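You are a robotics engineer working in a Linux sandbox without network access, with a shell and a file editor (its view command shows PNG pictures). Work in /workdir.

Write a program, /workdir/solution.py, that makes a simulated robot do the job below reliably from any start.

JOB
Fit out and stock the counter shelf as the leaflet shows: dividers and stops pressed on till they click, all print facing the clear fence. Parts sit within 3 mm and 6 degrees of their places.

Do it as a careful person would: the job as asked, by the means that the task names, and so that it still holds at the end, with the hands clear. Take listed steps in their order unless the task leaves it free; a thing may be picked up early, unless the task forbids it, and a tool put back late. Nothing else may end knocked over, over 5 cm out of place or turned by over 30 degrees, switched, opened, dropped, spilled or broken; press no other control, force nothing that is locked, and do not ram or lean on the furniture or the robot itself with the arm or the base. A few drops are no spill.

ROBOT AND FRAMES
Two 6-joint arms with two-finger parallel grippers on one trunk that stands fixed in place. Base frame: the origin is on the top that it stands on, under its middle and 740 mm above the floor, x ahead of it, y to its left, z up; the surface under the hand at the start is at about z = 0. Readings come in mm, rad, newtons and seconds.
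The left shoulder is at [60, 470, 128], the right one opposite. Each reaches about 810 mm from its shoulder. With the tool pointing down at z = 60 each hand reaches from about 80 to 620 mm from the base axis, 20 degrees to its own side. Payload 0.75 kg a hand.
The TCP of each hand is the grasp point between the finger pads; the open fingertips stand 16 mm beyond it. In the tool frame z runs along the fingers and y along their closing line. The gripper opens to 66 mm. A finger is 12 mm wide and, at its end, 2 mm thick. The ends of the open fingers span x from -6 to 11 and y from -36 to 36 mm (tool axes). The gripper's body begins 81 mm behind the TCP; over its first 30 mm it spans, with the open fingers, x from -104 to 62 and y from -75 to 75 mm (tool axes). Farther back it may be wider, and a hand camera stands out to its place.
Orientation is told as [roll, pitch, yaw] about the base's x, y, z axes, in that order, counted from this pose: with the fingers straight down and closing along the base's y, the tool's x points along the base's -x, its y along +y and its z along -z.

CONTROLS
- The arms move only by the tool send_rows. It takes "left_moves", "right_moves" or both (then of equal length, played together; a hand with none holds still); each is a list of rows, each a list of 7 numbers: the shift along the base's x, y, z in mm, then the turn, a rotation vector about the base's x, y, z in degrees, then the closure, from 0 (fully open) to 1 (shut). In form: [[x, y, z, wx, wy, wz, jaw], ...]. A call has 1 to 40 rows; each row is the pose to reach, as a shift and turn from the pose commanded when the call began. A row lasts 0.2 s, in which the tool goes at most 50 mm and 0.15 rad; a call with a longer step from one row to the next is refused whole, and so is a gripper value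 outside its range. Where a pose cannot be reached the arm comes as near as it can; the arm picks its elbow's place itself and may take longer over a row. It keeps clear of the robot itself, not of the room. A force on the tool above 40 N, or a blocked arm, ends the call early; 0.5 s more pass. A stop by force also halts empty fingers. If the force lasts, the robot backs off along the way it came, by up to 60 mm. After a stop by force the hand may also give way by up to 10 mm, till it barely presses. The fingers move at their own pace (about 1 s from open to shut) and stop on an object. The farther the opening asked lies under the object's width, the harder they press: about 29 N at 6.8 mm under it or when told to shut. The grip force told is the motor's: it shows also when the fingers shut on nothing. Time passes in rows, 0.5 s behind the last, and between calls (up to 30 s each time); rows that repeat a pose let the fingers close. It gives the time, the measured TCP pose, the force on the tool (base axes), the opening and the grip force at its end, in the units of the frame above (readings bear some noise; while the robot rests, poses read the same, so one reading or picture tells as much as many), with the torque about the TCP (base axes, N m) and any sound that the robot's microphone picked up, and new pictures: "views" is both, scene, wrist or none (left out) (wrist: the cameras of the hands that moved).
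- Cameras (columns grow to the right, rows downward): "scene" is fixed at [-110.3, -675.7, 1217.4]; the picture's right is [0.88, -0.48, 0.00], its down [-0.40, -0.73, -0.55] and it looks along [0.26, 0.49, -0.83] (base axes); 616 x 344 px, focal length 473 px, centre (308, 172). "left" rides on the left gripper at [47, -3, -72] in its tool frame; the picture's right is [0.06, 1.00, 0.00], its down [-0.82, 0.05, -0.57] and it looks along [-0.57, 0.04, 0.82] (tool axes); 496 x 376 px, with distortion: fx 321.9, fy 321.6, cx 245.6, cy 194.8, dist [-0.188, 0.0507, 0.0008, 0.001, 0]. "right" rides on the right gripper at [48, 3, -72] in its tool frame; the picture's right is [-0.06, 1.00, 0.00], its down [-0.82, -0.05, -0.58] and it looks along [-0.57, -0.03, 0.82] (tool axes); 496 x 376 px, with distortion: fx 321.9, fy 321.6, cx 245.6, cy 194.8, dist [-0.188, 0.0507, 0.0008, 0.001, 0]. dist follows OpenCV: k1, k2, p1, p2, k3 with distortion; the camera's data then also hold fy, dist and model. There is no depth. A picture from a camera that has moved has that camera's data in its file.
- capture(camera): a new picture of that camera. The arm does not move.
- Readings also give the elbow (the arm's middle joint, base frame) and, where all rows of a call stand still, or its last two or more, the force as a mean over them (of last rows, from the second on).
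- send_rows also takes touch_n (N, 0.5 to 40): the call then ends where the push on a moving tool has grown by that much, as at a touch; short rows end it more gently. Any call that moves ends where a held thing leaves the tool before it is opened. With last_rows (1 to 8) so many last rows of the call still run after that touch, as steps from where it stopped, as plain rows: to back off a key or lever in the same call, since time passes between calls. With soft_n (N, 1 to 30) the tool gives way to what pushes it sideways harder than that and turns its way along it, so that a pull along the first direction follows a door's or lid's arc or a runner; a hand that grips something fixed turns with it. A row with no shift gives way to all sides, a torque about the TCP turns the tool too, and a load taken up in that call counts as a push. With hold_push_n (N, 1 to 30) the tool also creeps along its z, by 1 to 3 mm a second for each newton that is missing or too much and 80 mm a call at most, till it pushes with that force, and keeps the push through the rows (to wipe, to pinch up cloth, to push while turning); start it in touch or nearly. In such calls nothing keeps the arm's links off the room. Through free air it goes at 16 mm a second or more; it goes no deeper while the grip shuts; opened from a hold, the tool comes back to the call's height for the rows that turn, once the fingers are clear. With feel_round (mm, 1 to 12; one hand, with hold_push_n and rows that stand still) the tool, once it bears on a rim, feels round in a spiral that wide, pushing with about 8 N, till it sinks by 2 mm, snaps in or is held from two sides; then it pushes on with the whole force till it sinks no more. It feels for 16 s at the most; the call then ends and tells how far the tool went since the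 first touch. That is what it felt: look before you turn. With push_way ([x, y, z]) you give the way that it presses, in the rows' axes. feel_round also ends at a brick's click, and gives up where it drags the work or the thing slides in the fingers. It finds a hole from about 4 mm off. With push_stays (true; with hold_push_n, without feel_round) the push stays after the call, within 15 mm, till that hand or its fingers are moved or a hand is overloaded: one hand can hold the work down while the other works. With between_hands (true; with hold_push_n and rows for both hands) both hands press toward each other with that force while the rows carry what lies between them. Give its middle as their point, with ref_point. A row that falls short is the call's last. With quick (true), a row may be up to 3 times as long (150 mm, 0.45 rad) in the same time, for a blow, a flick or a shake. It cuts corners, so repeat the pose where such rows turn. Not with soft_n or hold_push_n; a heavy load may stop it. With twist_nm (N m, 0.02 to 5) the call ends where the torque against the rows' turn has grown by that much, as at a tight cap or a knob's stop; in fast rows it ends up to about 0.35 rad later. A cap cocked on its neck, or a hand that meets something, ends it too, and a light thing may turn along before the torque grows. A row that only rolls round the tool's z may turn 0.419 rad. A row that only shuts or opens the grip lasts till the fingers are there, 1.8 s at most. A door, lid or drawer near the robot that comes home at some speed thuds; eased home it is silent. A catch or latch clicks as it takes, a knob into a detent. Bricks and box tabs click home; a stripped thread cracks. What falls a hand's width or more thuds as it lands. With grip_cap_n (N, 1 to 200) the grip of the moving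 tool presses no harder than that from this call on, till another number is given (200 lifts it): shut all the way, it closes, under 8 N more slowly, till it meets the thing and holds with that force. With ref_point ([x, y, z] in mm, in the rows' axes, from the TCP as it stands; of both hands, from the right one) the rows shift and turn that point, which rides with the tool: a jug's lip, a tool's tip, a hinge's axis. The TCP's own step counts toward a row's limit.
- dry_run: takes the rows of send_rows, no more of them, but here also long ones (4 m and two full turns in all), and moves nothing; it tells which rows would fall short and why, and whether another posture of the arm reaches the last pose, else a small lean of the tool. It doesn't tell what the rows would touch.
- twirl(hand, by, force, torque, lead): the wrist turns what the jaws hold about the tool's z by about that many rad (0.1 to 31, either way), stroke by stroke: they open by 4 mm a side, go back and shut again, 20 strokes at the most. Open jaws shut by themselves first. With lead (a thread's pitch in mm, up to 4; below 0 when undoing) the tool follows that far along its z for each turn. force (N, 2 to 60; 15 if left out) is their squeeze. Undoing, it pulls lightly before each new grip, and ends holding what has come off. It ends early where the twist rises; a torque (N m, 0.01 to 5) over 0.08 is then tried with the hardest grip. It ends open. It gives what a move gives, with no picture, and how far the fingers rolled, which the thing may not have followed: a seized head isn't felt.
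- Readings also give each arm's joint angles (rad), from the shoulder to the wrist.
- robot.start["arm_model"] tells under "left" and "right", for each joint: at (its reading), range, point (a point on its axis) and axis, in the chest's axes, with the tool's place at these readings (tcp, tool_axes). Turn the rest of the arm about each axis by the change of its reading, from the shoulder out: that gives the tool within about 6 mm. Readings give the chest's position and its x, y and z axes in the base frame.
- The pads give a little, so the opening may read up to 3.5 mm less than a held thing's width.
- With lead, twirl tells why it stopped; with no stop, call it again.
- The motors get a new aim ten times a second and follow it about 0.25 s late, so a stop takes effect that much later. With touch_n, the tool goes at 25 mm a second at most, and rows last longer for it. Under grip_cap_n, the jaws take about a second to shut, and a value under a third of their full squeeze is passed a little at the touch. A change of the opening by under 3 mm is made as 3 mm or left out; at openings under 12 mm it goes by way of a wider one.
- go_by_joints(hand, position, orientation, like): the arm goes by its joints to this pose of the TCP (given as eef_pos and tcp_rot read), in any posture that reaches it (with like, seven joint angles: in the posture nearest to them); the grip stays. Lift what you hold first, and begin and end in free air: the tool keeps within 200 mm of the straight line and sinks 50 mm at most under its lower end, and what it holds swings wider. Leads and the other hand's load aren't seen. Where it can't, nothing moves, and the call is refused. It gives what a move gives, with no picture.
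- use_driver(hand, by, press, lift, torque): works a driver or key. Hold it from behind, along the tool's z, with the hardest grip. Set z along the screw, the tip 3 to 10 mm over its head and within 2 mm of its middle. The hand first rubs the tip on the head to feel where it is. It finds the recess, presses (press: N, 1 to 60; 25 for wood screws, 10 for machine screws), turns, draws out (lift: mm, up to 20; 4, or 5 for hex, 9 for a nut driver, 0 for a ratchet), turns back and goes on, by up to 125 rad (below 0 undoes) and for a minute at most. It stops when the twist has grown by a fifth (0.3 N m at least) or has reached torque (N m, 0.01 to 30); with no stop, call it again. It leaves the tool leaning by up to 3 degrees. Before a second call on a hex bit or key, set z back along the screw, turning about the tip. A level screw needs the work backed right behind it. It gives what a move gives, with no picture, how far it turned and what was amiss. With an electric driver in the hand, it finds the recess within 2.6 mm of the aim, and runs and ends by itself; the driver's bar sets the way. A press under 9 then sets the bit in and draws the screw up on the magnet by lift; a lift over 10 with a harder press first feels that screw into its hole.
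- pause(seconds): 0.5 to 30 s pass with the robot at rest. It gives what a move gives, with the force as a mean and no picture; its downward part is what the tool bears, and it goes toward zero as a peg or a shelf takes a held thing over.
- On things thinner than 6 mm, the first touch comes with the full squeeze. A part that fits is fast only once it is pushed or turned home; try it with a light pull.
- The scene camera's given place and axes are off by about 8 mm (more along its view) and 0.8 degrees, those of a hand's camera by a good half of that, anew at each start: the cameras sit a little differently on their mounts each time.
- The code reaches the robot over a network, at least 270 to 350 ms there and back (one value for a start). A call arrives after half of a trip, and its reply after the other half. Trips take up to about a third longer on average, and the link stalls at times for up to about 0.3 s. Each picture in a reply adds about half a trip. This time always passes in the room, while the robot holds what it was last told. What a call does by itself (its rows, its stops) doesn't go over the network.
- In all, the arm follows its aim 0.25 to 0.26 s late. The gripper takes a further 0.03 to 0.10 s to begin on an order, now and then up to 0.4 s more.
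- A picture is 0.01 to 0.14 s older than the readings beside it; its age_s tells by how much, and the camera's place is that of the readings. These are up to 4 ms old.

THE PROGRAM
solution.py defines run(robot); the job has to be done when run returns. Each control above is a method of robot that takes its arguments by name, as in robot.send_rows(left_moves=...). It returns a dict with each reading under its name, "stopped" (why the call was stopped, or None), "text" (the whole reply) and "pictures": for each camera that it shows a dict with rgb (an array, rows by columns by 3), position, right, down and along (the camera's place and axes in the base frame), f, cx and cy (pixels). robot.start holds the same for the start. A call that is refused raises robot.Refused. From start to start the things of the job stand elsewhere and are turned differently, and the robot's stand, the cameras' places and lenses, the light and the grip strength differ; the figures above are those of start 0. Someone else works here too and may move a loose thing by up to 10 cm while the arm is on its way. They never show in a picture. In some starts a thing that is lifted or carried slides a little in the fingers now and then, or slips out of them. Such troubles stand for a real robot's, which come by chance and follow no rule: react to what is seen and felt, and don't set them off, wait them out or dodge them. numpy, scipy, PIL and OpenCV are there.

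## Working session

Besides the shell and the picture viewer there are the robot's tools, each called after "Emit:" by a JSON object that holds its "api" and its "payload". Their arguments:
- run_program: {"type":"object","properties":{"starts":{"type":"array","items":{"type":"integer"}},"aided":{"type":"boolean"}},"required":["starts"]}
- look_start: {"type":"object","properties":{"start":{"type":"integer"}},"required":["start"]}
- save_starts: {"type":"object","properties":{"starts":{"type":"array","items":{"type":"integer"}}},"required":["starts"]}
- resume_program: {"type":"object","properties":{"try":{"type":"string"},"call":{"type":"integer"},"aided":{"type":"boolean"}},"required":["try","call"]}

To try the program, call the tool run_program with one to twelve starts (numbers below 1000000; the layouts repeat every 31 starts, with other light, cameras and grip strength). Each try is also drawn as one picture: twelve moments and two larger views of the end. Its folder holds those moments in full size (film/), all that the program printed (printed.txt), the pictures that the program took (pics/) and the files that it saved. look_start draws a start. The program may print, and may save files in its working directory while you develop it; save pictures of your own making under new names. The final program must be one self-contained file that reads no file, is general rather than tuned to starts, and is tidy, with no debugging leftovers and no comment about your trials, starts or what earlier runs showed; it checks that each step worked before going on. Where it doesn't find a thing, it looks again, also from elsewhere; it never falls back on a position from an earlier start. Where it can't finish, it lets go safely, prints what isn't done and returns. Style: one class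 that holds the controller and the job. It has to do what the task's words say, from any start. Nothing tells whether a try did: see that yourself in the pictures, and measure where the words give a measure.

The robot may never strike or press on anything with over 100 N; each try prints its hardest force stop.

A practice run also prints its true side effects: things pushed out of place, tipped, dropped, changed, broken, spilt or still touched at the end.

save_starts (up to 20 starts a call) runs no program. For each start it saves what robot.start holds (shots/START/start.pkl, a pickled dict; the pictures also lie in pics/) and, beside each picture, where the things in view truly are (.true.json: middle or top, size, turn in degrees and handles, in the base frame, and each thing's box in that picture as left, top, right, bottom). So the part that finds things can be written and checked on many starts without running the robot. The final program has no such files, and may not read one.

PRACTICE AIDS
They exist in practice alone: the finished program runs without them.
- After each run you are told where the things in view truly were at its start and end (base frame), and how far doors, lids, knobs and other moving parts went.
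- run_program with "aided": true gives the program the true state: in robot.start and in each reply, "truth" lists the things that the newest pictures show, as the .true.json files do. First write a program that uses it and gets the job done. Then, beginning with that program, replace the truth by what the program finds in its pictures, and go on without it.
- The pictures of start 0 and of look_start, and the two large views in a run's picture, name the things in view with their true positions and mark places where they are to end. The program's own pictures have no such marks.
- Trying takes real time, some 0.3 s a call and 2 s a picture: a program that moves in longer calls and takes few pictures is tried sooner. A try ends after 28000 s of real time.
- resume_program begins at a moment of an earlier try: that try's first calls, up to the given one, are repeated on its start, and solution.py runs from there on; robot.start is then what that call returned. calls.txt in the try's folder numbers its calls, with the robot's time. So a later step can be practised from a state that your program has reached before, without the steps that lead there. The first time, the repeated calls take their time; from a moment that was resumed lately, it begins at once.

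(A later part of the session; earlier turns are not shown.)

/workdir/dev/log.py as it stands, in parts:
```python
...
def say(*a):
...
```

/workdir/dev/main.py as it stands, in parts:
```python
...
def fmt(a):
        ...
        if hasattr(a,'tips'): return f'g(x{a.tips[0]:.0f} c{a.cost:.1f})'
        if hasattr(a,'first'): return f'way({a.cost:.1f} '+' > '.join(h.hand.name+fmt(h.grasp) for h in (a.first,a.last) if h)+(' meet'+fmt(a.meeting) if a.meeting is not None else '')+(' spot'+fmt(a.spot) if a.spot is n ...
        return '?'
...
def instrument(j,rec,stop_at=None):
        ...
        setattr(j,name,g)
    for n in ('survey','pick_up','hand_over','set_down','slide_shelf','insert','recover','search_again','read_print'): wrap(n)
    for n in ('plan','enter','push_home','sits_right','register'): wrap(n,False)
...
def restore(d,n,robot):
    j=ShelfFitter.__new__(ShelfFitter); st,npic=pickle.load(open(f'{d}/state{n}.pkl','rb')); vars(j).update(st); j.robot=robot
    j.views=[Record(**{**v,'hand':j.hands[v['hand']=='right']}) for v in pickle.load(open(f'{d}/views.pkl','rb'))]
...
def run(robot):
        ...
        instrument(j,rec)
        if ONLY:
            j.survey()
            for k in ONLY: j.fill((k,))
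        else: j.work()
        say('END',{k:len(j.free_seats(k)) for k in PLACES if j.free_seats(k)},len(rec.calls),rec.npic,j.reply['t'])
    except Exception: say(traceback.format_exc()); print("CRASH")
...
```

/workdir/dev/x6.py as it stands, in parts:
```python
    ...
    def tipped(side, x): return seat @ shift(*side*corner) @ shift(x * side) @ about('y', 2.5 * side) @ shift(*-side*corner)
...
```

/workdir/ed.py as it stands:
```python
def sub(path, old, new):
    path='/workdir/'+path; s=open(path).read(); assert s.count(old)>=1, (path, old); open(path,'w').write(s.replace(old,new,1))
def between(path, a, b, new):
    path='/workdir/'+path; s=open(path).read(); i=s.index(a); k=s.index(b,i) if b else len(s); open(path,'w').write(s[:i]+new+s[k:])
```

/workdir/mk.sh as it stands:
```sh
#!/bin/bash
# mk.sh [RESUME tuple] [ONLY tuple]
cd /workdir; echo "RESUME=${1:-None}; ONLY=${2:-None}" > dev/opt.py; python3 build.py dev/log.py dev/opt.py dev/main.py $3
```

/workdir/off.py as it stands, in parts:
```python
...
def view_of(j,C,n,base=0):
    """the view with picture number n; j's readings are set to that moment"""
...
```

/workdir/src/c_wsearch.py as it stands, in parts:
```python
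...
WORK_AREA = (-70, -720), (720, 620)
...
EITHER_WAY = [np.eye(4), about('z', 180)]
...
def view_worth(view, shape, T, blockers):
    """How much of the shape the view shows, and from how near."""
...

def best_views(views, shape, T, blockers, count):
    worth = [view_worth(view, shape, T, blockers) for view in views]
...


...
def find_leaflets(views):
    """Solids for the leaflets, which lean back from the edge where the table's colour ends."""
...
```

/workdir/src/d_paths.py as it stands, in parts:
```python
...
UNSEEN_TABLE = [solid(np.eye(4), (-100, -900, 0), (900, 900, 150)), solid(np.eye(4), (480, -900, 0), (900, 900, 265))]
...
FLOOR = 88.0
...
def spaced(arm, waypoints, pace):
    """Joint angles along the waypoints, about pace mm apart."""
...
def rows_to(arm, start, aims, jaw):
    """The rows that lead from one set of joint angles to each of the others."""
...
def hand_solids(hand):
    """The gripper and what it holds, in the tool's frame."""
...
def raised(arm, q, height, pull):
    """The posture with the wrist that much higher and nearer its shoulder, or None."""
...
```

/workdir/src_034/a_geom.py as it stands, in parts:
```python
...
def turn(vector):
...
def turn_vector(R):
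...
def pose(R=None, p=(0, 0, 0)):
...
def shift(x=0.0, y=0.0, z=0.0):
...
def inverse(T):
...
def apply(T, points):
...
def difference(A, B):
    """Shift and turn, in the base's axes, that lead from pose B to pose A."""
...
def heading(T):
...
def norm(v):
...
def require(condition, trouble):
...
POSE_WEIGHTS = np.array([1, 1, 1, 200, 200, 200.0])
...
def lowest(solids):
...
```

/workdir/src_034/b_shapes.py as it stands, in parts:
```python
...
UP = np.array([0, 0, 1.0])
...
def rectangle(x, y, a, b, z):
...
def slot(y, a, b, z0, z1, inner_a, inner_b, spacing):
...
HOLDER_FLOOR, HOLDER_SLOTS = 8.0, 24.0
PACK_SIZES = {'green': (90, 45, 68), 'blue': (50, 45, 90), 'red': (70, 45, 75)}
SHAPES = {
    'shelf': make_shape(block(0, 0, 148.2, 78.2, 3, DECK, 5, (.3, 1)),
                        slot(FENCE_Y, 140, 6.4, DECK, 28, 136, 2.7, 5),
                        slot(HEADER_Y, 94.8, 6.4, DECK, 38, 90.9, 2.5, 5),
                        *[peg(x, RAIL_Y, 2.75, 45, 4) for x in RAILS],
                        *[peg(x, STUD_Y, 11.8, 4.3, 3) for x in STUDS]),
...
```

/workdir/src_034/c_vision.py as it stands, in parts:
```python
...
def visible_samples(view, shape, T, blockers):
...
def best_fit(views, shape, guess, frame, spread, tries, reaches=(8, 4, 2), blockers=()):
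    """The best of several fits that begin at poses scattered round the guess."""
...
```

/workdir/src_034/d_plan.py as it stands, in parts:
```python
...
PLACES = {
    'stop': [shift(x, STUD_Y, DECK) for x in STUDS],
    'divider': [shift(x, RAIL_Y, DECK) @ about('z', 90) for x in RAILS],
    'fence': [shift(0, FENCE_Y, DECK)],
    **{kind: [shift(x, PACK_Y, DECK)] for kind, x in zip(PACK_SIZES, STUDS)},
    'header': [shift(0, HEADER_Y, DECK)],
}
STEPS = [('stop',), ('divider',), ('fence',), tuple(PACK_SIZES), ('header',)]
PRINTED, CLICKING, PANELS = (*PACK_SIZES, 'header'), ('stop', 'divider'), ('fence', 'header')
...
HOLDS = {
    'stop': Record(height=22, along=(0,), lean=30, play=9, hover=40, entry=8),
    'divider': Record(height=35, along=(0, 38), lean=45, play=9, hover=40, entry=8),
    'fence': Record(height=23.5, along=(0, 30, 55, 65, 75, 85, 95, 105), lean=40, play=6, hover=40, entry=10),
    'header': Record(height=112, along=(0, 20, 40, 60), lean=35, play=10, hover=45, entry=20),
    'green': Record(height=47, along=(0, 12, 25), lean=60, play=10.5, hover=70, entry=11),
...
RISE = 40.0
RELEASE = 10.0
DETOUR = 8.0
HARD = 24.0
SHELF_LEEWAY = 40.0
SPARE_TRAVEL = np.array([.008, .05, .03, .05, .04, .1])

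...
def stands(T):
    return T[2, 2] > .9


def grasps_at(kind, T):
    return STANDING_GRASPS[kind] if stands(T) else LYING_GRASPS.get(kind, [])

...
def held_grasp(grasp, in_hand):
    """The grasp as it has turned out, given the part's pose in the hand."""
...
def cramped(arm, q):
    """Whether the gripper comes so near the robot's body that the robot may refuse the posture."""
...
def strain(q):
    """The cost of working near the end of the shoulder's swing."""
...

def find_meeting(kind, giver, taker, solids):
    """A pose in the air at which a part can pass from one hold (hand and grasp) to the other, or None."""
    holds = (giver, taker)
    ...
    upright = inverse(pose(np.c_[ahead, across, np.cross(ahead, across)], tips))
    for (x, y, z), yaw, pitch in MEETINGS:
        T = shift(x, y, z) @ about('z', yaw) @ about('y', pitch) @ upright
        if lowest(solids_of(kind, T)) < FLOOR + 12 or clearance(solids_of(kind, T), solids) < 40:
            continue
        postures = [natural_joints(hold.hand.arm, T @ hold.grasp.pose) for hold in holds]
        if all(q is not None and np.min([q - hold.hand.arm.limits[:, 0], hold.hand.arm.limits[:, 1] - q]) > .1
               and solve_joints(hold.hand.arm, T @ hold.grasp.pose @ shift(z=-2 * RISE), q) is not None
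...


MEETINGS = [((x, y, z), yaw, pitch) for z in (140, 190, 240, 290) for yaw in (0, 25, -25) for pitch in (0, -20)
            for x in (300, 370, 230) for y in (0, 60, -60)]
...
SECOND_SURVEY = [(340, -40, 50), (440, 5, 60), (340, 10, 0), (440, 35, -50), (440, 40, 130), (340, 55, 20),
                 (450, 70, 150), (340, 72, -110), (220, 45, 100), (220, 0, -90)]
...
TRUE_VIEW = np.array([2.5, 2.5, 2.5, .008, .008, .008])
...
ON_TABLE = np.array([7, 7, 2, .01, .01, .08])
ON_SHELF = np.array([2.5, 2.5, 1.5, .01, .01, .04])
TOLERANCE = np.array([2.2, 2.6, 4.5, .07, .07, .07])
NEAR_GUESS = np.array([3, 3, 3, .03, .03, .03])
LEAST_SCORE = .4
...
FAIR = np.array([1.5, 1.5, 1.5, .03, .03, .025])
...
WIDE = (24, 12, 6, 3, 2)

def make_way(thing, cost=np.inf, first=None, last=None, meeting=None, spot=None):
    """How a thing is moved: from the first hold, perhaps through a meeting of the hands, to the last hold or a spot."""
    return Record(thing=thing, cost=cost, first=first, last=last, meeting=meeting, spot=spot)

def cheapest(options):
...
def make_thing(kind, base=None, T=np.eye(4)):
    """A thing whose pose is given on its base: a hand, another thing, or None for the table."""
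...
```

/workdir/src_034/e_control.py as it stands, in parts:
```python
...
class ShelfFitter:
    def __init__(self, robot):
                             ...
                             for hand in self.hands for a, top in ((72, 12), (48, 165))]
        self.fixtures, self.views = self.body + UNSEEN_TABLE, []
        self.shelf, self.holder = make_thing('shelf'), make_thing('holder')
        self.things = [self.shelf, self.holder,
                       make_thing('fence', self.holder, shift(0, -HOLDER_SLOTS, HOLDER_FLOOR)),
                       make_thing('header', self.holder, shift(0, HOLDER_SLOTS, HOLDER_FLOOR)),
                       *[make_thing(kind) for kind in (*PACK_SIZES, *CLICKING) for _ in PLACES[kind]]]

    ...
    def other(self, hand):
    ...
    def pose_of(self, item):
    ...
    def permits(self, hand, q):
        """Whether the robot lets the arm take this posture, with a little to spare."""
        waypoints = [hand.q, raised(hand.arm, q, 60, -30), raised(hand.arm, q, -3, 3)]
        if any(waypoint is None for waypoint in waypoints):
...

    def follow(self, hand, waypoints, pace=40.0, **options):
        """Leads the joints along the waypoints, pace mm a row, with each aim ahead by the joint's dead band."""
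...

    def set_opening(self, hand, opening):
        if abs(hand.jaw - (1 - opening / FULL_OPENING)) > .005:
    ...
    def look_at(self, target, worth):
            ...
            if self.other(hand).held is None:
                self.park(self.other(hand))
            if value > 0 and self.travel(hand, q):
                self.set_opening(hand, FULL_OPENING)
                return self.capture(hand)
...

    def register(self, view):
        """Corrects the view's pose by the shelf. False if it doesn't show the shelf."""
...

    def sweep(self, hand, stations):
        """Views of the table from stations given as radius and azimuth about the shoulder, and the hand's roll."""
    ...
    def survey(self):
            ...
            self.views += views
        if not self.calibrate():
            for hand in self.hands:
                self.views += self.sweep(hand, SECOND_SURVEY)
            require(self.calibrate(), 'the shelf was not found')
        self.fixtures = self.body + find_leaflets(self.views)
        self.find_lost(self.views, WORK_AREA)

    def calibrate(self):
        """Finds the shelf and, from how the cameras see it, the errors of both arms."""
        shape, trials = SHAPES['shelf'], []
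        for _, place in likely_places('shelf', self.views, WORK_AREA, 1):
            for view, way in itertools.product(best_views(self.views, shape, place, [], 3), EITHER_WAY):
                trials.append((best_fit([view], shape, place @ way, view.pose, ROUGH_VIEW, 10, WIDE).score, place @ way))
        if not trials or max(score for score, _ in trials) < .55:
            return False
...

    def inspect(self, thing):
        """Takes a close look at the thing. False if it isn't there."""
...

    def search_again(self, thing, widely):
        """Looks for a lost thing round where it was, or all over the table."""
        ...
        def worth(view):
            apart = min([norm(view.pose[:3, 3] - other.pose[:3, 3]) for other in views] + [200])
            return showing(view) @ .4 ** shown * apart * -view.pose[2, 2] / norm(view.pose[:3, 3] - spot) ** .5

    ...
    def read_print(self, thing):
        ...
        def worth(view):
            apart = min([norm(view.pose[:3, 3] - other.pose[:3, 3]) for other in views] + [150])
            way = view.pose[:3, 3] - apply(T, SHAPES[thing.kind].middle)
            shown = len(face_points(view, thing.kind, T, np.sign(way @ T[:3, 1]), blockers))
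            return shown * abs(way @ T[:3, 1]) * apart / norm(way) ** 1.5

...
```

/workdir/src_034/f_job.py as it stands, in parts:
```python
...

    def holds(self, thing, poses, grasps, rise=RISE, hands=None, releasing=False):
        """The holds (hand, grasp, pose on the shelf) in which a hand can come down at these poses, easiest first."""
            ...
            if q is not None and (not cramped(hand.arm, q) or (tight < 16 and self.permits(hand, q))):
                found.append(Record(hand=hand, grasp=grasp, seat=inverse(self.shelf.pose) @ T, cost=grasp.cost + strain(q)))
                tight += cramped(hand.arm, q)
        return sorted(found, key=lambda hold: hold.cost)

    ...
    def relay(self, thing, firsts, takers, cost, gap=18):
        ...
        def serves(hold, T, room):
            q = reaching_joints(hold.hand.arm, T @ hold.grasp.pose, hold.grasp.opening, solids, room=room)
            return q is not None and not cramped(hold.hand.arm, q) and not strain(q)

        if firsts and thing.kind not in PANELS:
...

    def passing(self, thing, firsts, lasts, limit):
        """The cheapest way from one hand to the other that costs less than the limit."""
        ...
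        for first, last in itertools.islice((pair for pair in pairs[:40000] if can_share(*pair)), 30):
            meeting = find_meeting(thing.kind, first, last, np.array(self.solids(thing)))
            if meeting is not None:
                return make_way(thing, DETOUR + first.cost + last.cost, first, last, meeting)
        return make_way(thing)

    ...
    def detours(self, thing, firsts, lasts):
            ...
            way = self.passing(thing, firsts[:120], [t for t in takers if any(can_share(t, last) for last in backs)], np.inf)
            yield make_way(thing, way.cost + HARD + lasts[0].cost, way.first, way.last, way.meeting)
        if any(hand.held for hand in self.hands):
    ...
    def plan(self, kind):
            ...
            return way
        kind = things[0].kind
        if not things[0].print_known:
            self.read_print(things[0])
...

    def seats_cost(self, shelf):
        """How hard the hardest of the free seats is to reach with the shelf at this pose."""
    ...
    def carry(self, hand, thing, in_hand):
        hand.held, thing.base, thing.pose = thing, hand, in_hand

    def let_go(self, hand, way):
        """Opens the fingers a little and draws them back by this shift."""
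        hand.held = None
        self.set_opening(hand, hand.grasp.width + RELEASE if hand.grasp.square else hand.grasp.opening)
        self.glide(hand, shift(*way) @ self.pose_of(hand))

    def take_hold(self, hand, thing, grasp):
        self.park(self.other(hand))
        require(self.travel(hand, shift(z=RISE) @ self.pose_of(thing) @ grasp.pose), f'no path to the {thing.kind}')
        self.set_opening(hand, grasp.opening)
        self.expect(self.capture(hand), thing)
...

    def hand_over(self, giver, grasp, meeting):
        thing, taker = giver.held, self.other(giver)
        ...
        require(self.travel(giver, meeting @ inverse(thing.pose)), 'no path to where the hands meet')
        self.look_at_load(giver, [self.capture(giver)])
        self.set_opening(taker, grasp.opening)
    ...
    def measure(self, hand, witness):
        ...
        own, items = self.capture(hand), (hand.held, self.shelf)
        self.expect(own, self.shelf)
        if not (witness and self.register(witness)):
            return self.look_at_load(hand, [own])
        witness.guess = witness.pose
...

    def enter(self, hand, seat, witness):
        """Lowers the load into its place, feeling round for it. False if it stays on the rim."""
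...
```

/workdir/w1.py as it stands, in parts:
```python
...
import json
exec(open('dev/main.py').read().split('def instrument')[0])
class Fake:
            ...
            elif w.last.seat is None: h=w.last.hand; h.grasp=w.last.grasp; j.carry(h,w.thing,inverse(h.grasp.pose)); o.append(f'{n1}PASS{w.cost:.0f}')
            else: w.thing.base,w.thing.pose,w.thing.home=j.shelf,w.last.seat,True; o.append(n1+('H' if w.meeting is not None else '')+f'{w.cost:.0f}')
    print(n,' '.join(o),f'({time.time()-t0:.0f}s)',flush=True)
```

```bash
cd /workdir && python3 - <<'E'
from ed import *
P,C,F='src/d_plan.py','src/e_control.py','src/f_job.py'
# meetings
sub(P,'''def find_meeting(kind, giver, taker, solids):
    """A pose in the air at which a part can pass from one hold (hand and grasp) to the other, or None."""''','''def meetings(kind, giver, taker, solids):
    """Poses in the air at which a part can pass from one hold (hand and grasp) to the other."""''')
sub(P,"        if all(q is not None and np.min([q - hold","        if all(q is not None and abs(q[3]) < 1.35\n               and np.min([q - hold")
sub(P,'''            return T
    return None


MEETINGS''','''            yield T


MEETINGS''')
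sub(P,"TOLERANCE = np.array([2.2, 2.6, 4.5, .07, .07, .07])\n","")
sub(P,'''def make_way(thing, cost=np.inf, first=None, last=None, meeting=None, spot=None):
    """How a thing is moved: from the first hold, perhaps through a meeting of the hands, to the last hold or a spot."""
    return Record(thing=thing, cost=cost, first=first, last=last, meeting=meeting, spot=spot)''','''def make_way(thing, cost=np.inf, first=None, last=None, spot=None):
    """How a thing is moved: from the first hold to the last, which may be the other hand's, or to a spot."""
    return Record(thing=thing, cost=cost, first=first, last=last, spot=spot)''')
sub(P,"HARD = 24.0\n","HARD = 24.0\nDOUBT = 5.0\n")
sub(P,"def make_way(",'''def tipped(kind, seat, end, inset):
    """A panel's seat, tipped so that the corner at this end (1 or -1; 0 for none) is lowest and inset in its slot."""
    half = SHAPES[kind].high[0]
    return seat @ shift(end * (half - inset)) @ pose(turn((0, 4 * end / half, 0))) @ shift(-end * half)


def make_way(''')
# control
sub(C,"        self.fixtures, self.views = self.body + UNSEEN_TABLE, []\n","        self.fixtures, self.views = self.body + UNSEEN_TABLE, []\n        self.permitted, self.attempt, self.setbacks = {}, None, []\n")
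between(C,"        waypoints = [hand.q, raised(hand.arm, q, 60, -30)","    def follow",'''        waypoints, key = [hand.q, raised(hand.arm, q, 60, -30), raised(hand.arm, q, -3, 3)], (hand.name, *q.round(2))
        if any(waypoint is None for waypoint in waypoints):
            return False
        if key not in self.permitted:
            rows = rows_to(hand.model, hand.aim, spaced(hand.model, waypoints, 90), hand.jaw)
            self.permitted[key] = f'{len(rows)} (row' not in self.robot.dry_run(**{f'{hand.name}_moves': rows})['text']
        return self.permitted[key]

''')
sub(C,"    def set_opening(",'''    def relax(self, hand):
        """Ends the push of a hand that bears on something."""
        self.send(hand, [hand.q + hand.lead])

    def set_opening(''')
between(C,"    def register(","    def sweep",'''    def register(self, view, thing):
        """Corrects the view's pose by a thing. False if it doesn't show the thing."""
        T = self.pose_of(thing)
        fit = best_fit([view], self.shape_of(thing), T, view.pose, 1.5 * TRUE_VIEW, 6, WIDE, self.solids(thing))
        seen = fit.score > LEAST_SCORE and fit.count > (100 if thing is self.shelf else 40)
        if seen:
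            view.pose = T @ inverse(fit.pose) @ view.pose
        return seen

''')
# planning
sub(F,'''    def holds(self''','''    def doubt(self, hand, T):
        """The added cost of a tool pose near those at which something has gone wrong."""
        return DOUBT * sum(other is hand and norm(difference(T, at) * POSE_WEIGHTS) < 30 for other, at in self.setbacks)

    def holds(self''')
sub(F,"                found.append(Record(hand=hand, grasp=grasp, seat=inverse(self.shelf.pose) @ T, cost=grasp.cost + strain(q)))\n",
"                found.append(Record(hand=hand, grasp=grasp, seat=inverse(self.shelf.pose) @ T,\n                                    cost=grasp.cost + strain(q) + self.doubt(hand, T @ grasp.pose)))\n")
sub(F,"            return q is not None and not cramped(hold.hand.arm, q) and not strain(q)\n","            return q is not None and not (cramped(hold.hand.arm, q) or strain(q) or self.doubt(hold.hand, T @ hold.grasp.pose))\n")
sub(F,'''            meeting = find_meeting(thing.kind, first, last, np.array(self.solids(thing)))
            if meeting is not None:
                return make_way(thing, DETOUR + first.cost + last.cost, first, last, meeting)
''','''            if next(self.meetings(thing, first, last), None) is not None:
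                return make_way(thing, DETOUR + first.cost + last.cost, first, last)
''')
sub(F,"    def passing(",'''    def meetings(self, thing, giver, taker):
        return (T for T in meeting_poses(thing.kind, giver, taker, np.array(self.solids(thing)))
                if not self.doubt(giver.hand, T @ giver.grasp.pose))

    def passing(''')
sub(P,"def meetings(","def meeting_poses(")
sub(F,"way.first, way.last, way.meeting)","way.first, way.last)")
sub(F,'''        kind = things[0].kind
        if not things[0].print_known''','''        if things[0].kind not in self.lacking():
            return self.way_aside(things[0])
        kind = things[0].kind
        if not things[0].print_known''')
sub(F,"    def seats_cost(",'''    def way_aside(self, thing):
        """The way for a held thing to a free spot on the table."""
        way = cheapest(self.relay(thing, self.beginnings(thing), [], 1 / gap, gap) for gap in (75, 18))
        require(way.first, f'there is no room to set the {thing.kind} down')
        return way

    def seats_cost(''')
# handling
sub(F,"        hand.held, thing.base, thing.pose = thing, hand, in_hand\n","        hand.held, hand.grasp, thing.base, thing.pose = thing, held_grasp(hand.grasp, in_hand), hand, in_hand\n")
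sub(F,"        hand.held = None\n        self.set_opening(hand, hand.grasp.width + RELEASE","        hand.held = None\n        self.relax(hand)\n        self.set_opening(hand, hand.grasp.width + RELEASE")
sub(F,'''    def take_hold(self, hand, thing, grasp):
        self.park(self.other(hand))
        require(self.travel(hand, shift(z=RISE) @ self.pose_of(thing) @ grasp.pose), f'no path to the {thing.kind}')
''','''    def approach(self, hand, goal, height):
        """Begins an attempt at this tool pose: the other hand makes room, and this one comes to that height over it."""
        self.attempt = hand, goal
        self.park(self.other(hand))
        require(self.travel(hand, shift(z=height) @ goal), f'the {hand.name} hand has not got through')

    def take_hold(self, hand, thing, grasp):
        self.approach(hand, self.pose_of(thing) @ grasp.pose, RISE)
''')
between(F,"    def hand_over(","        self.look_at_load(giver, [self.capture(giver)])",'''    def hand_over(self, giver, hold):
        thing, taker, grasp = giver.held, hold.hand, hold.grasp
        meeting = next(self.meetings(thing, Record(hand=giver, grasp=giver.grasp), hold), None)
        require(meeting is not None, f'the hands cannot meet at the {thing.kind}')
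        self.approach(giver, meeting @ giver.grasp.pose, 0)
''')
sub(F,'''        self.park(self.other(hand))
        require(self.travel(hand, shift(z=RISE) @ spot @ inverse(thing.pose)), f'no path to set the {thing.kind} down')
''','''        self.approach(hand, spot @ inverse(thing.pose), RISE)
''')
# fitting
sub(F,'''        self.expect(own, self.shelf)
        if not (witness and self.register(witness)):
''','''        if len(visible_samples(own, self.shape_of(self.shelf), self.shelf.pose, self.solids(self.shelf))) > 80:
            self.expect(own, self.shelf)
        elif witness and self.register(witness, hand.held):
            self.expect(witness, self.shelf)
        if not (witness and self.register(witness, self.shelf)):
''')
between(F,"    def enter(",None,'''    def enter(self, hand, seat, end):
        """Lowers the load into its place, feeling round for it. False if it stays on the rim.

        A panel can go in by the corner at one end first; that is then slid to the end of the slot.
        """
        thing, entry = hand.held, HOLDS[hand.held.kind].entry
        first = tipped(thing.kind, seat, end, 4)
        self.glide(hand, self.over(hand, first, entry + 3), 6)
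        self.settle(hand, self.over(hand, first, entry + 3), apply(thing.pose, (end * SHAPES[thing.kind].high[0], 0, 0)))
        self.glide(hand, self.over(hand, first, entry - 4), 3)
        for sway in (0, 2, 3.5):
            if self.height_over(thing, first) > entry - 3.5:
                self.press(hand, first, 7, sway)
        entered = self.clicked or self.height_over(thing, first) < entry - 3.5
        if entered and end:
            self.glide(hand, self.over(hand, tipped(thing.kind, seat, end, -3), entry - 6), 3)
            self.glide(hand, self.over(hand, seat @ shift(2 * end), entry - 9), 3)
        return entered

    def push_home(self, hand, seat, witness):
        """Presses harder and harder till the load clicks; one that has no catch is lowered till it stands."""
        if hand.held.kind in CLICKING:
            for force in (10, 16, 21, 26, 31, 36, 42, 48):
                if not self.clicked and hand.force[2] < 30:
                    self.press(hand, seat, force, 1.0 * (force > 30))
            return self.clicked
        self.glide(hand, self.over(hand, seat, -2), 4)
        if hand.held.kind in PANELS:
            self.measure(hand, witness and self.capture(witness.hand))
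        return self.in_place(hand.held, seat)

    def in_place(self, thing, seat):
        T, (a, b, _) = inverse(self.shelf.pose @ seat) @ self.pose_of(thing), SHAPES[thing.kind].high
        return (norm(T[:2, 3]) < (2.4 if thing.kind in PACK_SIZES else 4.5) and norm(turn_vector(T)) < .085
                and apply(T, rectangle(0, 0, a, b, 0))[:, 2].max() < 6)

    def sits_right(self, thing, seat, views):
        """Measures a part that has been let go on the shelf, and tells whether it's in its place."""
        self.put(thing, self.pose_of(thing), None)
        views = [view for view in views if view and self.register(view, self.shelf)]
        thing.lost = bool(views) and not self.refit(views, thing, ON_SHELF)
        if not thing.lost:
            self.put(thing, self.pose_of(thing), self.shelf)
        return not thing.lost and self.in_place(thing, seat)

    def insert(self, hand, seat):
        thing, hold = hand.held, HOLDS[hand.held.kind]
        self.approach(hand, self.over(hand, seat, 0), hold.hover)
        self.measure(hand, None)
        if thing.kind in PACK_SIZES:
            self.glide(hand, self.over(hand, seat, hold.hover - 8))
            self.settle(hand, self.over(hand, seat, hold.hover - 8), thing.pose[:3, 3], FAIR)
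        require(self.glide(hand, self.over(hand, seat, hold.entry + 9), 8), f'the place of the {thing.kind} is blocked')
        witness, self.clicked = self.call_witness(hand, seat), False
        for end in (0, 1, -1, 0, 1, -1):
            self.measure(hand, witness)
            if self.enter(hand, seat, end * (thing.kind in PANELS)) and self.push_home(hand, seat, witness):
                break
            self.relax(hand)
            self.glide(hand, self.over(hand, seat, hold.entry + 7), 6)
            witness = witness and self.capture(witness.hand)
        else:
            require(False, f'the {thing.kind} does not go home')
        left_at = inverse(self.shelf.pose) @ self.pose_of(thing)
        thing.base, thing.pose = self.shelf, shift(*(left_at - seat)[:2, 3]) @ seat if thing.kind in PACK_SIZES else seat
        self.let_go(hand, UP * RISE)
        thing.home = self.clicked or self.sits_right(thing, seat, [self.capture(each) for each in self.hands
                                                                   if each is hand or witness])
        require(thing.home, f'the {thing.kind} does not sit right')

    def review(self):
        """Looks over the parts that no catch holds; one that has left its place is no longer home."""
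        for thing in self.things:
            if thing.home and thing.kind not in CLICKING:
                seat = min((PLACES[thing.kind][0] @ way for way in EITHER_WAY), key=lambda T: norm(T - thing.pose))
                T, views = thing.pose, []
                for _ in range(2):
                    views.append(self.view_of(thing, views))
                    thing.base, thing.pose = self.shelf, T
                    if self.sits_right(thing, seat, views):
                        break
                else:
                    thing.home = False

    # ------------------------------------------------------------ the job

    def free_seats(self, kind):
        taken = [thing.pose[0, 3] for thing in self.things if thing.kind == kind and thing.home]
        return [seat for seat in PLACES[kind] if all(abs(seat[0, 3] - x) > 10 for x in taken)]

    def lacking(self):
        """The kinds of part that the first unfinished step of the leaflet still lacks."""
        return next(filter(None, ([kind for kind in step if self.free_seats(kind)] for step in STEPS)), [])

    def pick_cost(self, kind):
        return cheapest(hold for thing in self.next_of(kind) if thing.kind == kind for hold in self.beginnings(thing)).cost

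    def advance(self, kind):
        """Brings one part to its place, or a step nearer to that."""
        way = self.plan(kind)
        hand, thing = way.first.hand, way.thing
        if thing.home:
            return self.slide_shelf(hand, thing, way.first.grasp, way.spot)
        if hand.held is None:
            self.pick_up(hand, thing, way.first.grasp)
        if way.spot is not None:
            return self.set_down(hand, way.spot)
        if way.last.hand is not hand:
            self.hand_over(hand, way.last)
        return way.last.seat is None or self.insert(way.last.hand, way.last.seat)

    def recover(self):
        """After a trouble: notes what has left the fingers, lifts the hands clear and looks for what is lost."""
        self.setbacks += [self.attempt] if self.attempt else []
        for hand in self.hands:
            if hand.held and not self.grips(hand):
                self.lose(hand.held)
                hand.held = None
            if lowest(self.pose_of(hand) @ hand_solids(hand)) < FLOOR:
                self.relax(hand)
                self.glide(hand, shift(z=RISE) @ self.pose_of(hand))
        for widely in (False, True):
            for thing in self.things:
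                if thing.lost and (thing.kind not in PLACES or thing.kind in self.lacking()):
                    self.search_again(thing, widely)

    def fit_next(self):
        self.attempt, kinds = None, self.lacking()
        self.advance(min(kinds, key=self.pick_cost) if kinds[1:] else kinds[0])
        if kinds[0] in PRINTED and not any(self.free_seats(kind) for kind in kinds):
            self.review()

    def put_down_loads(self):
        """Sets down what the hands still hold: a panel in its holder, anything else on the table."""
        for hand in self.hands:
            if hand.held and hand.held.kind in PANELS:
                self.set_down(hand, self.holder.pose @ RACKED[hand.held.kind])
            elif hand.held:
                self.set_down(hand, self.way_aside(hand.held).spot)

    def succeeds(self, action):
        try:
            action()
        except (RuntimeError, self.robot.Refused) as trouble:
            print(f'Trouble: {trouble}.')
            return False
        return True

    def work(self):
        patience, fitted = PATIENCE * self.succeeds(self.survey), 0
        while patience > 0 and self.lacking():
            patience -= 1
            if not self.succeeds(self.fit_next):
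                self.succeeds(self.recover)
            if (count := sum(thing.home for thing in self.things)) > fitted:
                patience, fitted = PATIENCE, count
        self.succeeds(self.put_down_loads)
        for hand in self.hands:
            self.succeeds(lambda hand=hand: self.park(hand))
        undone = [f'{count} x {kind}' for kind in PLACES if (count := len(self.free_seats(kind)))]
        print(f'Not done: {", ".join(undone)}.' if undone else 'The shelf is fitted out and stocked.')


def run(robot):
    ShelfFitter(robot).work()
''')
sub(P,"STEPS = [","RACKED = {'fence': shift(0, -HOLDER_SLOTS, HOLDER_FLOOR), 'header': shift(0, HOLDER_SLOTS, HOLDER_FLOOR)}\nSTEPS = [")
sub(P,"DOUBT = 5.0\n","DOUBT = 5.0\nPATIENCE = 12\n")
sub(C,'''                       make_thing('fence', self.holder, shift(0, -HOLDER_SLOTS, HOLDER_FLOOR)),
                       make_thing('header', self.holder, shift(0, HOLDER_SLOTS, HOLDER_FLOOR)),
''','''                       *[make_thing(kind, self.holder, T) for kind, T in RACKED.items()],
''')
between(C,"    def inspect(","    def search_again",'''    def view_of(self, thing, earlier=()):
        """A close view of the thing, from elsewhere than the earlier ones; or None."""
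        T, shape, blockers = self.pose_of(thing), self.shape_of(thing), self.solids(thing)
        return self.look_at(apply(T, shape.middle), lambda view: view_worth(view, shape, T, blockers) * apart(view, earlier))

    def inspect(self, thing):
        """Takes a close look at the thing. False if it isn't there."""
        view = self.view_of(thing)
        return view is not None and self.refit([view], thing, ON_TABLE)

''')
sub(C,'''            apart = min([norm(view.pose[:3, 3] - other.pose[:3, 3]) for other in views] + [200])
            return showing(view) @ .4 ** shown * apart * -view''','''            return showing(view) @ .4 ** shown * apart(view, views) * -view''')
sub(C,'''            apart = min([norm(view.pose[:3, 3] - other.pose[:3, 3]) for other in views] + [150])
''','')
sub(C,"abs(way @ T[:3, 1]) * apart / norm","abs(way @ T[:3, 1]) * apart(view, views) / norm")
sub('src/c_wsearch.py',"def best_views(",'''def apart(view, others):
    """How far the view lies from the nearest of the others, up to a distance that makes it a new one."""
    return min([norm(view.pose[:3, 3] - other.pose[:3, 3]) for other in others if other] + [200])


def best_views(''')
# dev
sub('dev/main.py',"(' meet'+fmt(a.meeting) if a.meeting is not None else '')","(' meet' if a.last and a.last.hand is not a.first.hand else '')")
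sub('dev/main.py',"'search_again','read_print')","'search_again','read_print','review','put_down_loads')")
between('dev/main.py',"        if ONLY:\n","        say('END'","        if ONLY: STEPS[:]=[s for s in STEPS if s[0] in ONLY]\n        j.work()\n")
sub('dev/main.py',"vars(j).update(st); j.robot=robot","vars(j).update({'permitted':{},'attempt':None,'setbacks':[],**st}); j.robot=robot")
sub('w1.py',"'H' if w.meeting is not None","'H' if w.last.hand is not w.first.hand")
E
./mk.sh && (python3 w1.py 0 1 2 3 4 5 6 7 8 9 10 11 12 13 14 15 > o0.txt 2>&1 & python3 w1.py 16 17 18 19 20 21 22 23 24 25 26 27 28 29 30 > o1.txt 2>&1; wait; cat o0.txt o1.txt)
```

```text
2140 lines
0 |st lH8 lH8 lH10 |di l0 lS8 r0 lS8 r0 l0 |fe r11 |gr rS18 r0 |bl r0 |re r0 |he r0 (29s)
1 |st lH8 lH8 lH9 |di lS9 r0 l0 l0 l0 |fe lH15 |gr r7 |bl r0 |re rS8 l1 |he r0 (38s)
2 |st lH10 rSLIDE3 rS24 lH8 rS24 lH8 |di r0 r6 r0 lS8 r0 |fe lH15 |gr r0 |bl r0 |re r0 |he r0 (27s)
3 |st rH8 lH8 lH8 |di l0 lS8 r0 l0 l0 |fe r11 |gr r0 |bl r0 |re r1 |he r19 (20s)
4 |st lH8 lH8 lH10 |di lS8 r0 l0 l0 l0 |fe r11 |gr r0 |bl r1 |re r0 |he r0 (21s)
5 |st lH8 lH8 lH11 |di r0 r0 lS8 r0 l4 |fe r11 |gr r0 |bl r0 |re r0 |he r0 (20s)
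6 |st lH8 lH8 lH8 |di lS8 r0 l0 l0 l0 |fe r11 |gr r1 |bl r0 |re r0 |he r0 (26s)
7 |st lH8 lH8 rH8 |di lS8 r0 lS8 r0 l4 l0 |fe r11 |gr r0 |bl r0 |re r0 |he r0 (29s)
8 |st lH8 rH9 lH9 |di lS8 r0 l1 lS8 r0 l0 |fe lH15 |gr rS34skew l0 |bl r0 |re r0 |he r0 (28s)
9 |st lH8 lH8 rH9 |di l0 lS8 r0 lS8 r0 l0 |fe l15 |gr r0 |bl r7 |re !!a red was not found |he r0 (20s)
10 |st lH8 lH8 lH8 |di r1 l1 lS8 r0 l0 |fe !!there is no way to bring the fence to its place |gr r0 |bl r0 |re r0 |he r1 (24s)
11 |st lH8 lH8 lH8 |di l0 lH20 l0 l2 |fe r11 |gr r7 |bl l0 |re r3 |he r0 (33s)
12 |st lH19 lSLIDE6 lH9 lS21blue lH9 |di lS8 r0 l0 l0 l0 |fe r11 |gr r0 |bl l0 |re r4 |he rPASS51 lH14 (24s)
13 |st lH8 lH8 lH8 |di l6 l6 l0 l0 |fe r11 |gr r1 |bl r0 |re r0 |he rH15 (19s)
14 |st lH8 lH8 lH12 |di lS10 r4 l0 l0 l0 |fe rH14 |gr r0 |bl rS13 r0 |re r1 |he rH16 (36s)
15 |st lH11 lH8 lH13 |di l2 l0 l0 l0 |fe lH15 |gr r0 |bl r0 |re rS10 r4 |he rH15 (23s)
16 |st lH8 lH8 lH9 |di l0 lH20 l0 l0 |fe rH15 |gr r2 |bl r0 |re r0 |he r0 (30s)
17 |st lH8 lH8 lH8 |di lS8 r0 lS8 r0 l0 l0 |fe rH15 |gr r0 |bl lS13 r1 |re r0 |he r0 (32s)
18 |st lH8 lH8 lH8 |di lH20 l0 l0 l0 |fe r11 |gr r0 |bl r0 |re r0 |he r0 (40s)
19 |st lH8 lH8 !!a stop was not found |di l6 l4 l0 l0 |fe !!there is no way to bring the fence to its place |gr r0 |bl r0 |re r0 |he rH15 (21s)
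20 |st lH8 rSLIDE7 lH8 !!a stop was not found |di l14 lS8 r0 l1 l4 |fe r11 |gr r0 |bl r0 |re r0 |he r0 (17s)
21 |st lH8 lH8 lH8 |di lH20 l0 l0 l0 |fe rH14 |gr r5 |bl r0 |re r1 |he r0 (31s)
22 |st lH8 rH10 lH10 |di lS8 r0 lS8 r0 l0 l0 |fe r11 |gr rS10 l4 |bl r0 |re r2 |he r0 (23s)
23 |st lH10 lH8 lH8 |di l0 l0 l0 l0 |fe rH18 |gr rS8 l0 |bl rS12 l0 |re r0 |he r2 (21s)
24 |st lH8 lH8 rH8 |di lS8 r0 l0 lS8 r0 l0 |fe r11 |gr lS66skew l0 |bl r0 |re r0 |he r0 (29s)
25 |st lH8 lH8 rH8 |di lS8 r0 lS8 r0 l4 l0 |fe l15 |gr r8 |bl r0 |re r0 |he r0 (24s)
26 |st rH8 lH8 lH8 |di l0 lS8 r0 l8 l0 |fe r11 |gr r4 |bl r0 |re r0 |he r0 (19s)
27 |st lH8 lH12 rH11 |di lS8 r0 lS8 r0 l4 l0 |fe r11 |gr r0 |bl r0 |re r0 |he r0 (26s)
28 |st lH8 rSLIDE4 lH8 lH8 |di l8 l6 l0 l0 |fe r16 |gr r0 |bl l4 |re r0 |he r3 (18s)
29 |st lH8 lH8 lH8 |di lH20 l0 l0 l0 |fe r11 |gr rS25 l1 |bl r0 |re r3 |he r7 (44s)
30 |st lH10 lH8 lH9 |di lS11 r4 l0 l0 l0 |fe rS27green rH15 |gr rS8 l0 |bl rS8 l0 |re rS9 l2 |he r0 (31s)
```

```bash
cd /workdir && cat > y4.py <<'E'
exec(open('w1.py').read().split("if __name__")[0])
for n in (10,19):
    j=setup(n); print(n,[t.kind for t in j.things if t.lost], j.holder.pose[:3,3], j.shelf.pose[:3,3], heading(j.shelf.pose))
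    for k in ('stop','divider'):
        for t,s in zip([t for t in j.things if t.kind==k],PLACES[k]): t.base,t.pose,t.home,t.lost=j.shelf,s,True,False
    f=j.things[2]; B=j.beginnings(f); E=j.endings(f,PLACES['fence'][0])
    print([h.hand.name[0]+fmt(h.grasp) for h in B[:8]],[h.hand.name[0]+fmt(h.grasp) for h in E[:8]])
E
python3 y4.py
```

```text
10 ['holder'] [0. 0. 0.] [203. -99.   0.] 108.0
[] ['rg(x0 c0.0)', 'rg(x0 c0.0)', 'lg(x0 c0.1)', 'rg(x0 c0.1)', 'rg(x0 c0.1)', 'rg(x0 c0.1)', 'lg(x0 c0.1)', 'rg(x0 c0.1)']
19 ['holder', 'stop'] [0. 0. 0.] [265.  -8.   0.] -14.999999999999998
[] ['rg(x0 c0.0)', 'rg(x0 c0.0)', 'lg(x0 c0.1)', 'rg(x0 c0.1)', 'rg(x0 c0.1)', 'rg(x0 c0.1)', 'lg(x0 c0.1)', 'rg(x0 c0.1)']
```

```bash
cd /workdir && python3 - <<'E'
from ed import *
C='src/e_control.py'
sub(C,'''        if not self.calibrate():
            for hand in self.hands:
                self.views += self.sweep(hand, SECOND_SURVEY)
            require(self.calibrate(), 'the shelf was not found')
        self.fixtures = self.body + find_leaflets(self.views)
        self.find_lost(self.views, WORK_AREA)
''','''        if not self.calibrate():
            self.survey_again()
            require(self.calibrate(), 'the shelf was not found')
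        self.fixtures = self.body + find_leaflets(self.views)
        self.find_lost(self.views, WORK_AREA)
        if any(thing.lost for thing in self.things):
            self.survey_again()
            self.find_lost(self.views, WORK_AREA)

    def survey_again(self):
        for hand in self.hands:
            self.park(self.other(hand))
            self.views += self.sweep(hand, SECOND_SURVEY)
''')
E
./mk.sh
```

```text
2147 lines
```

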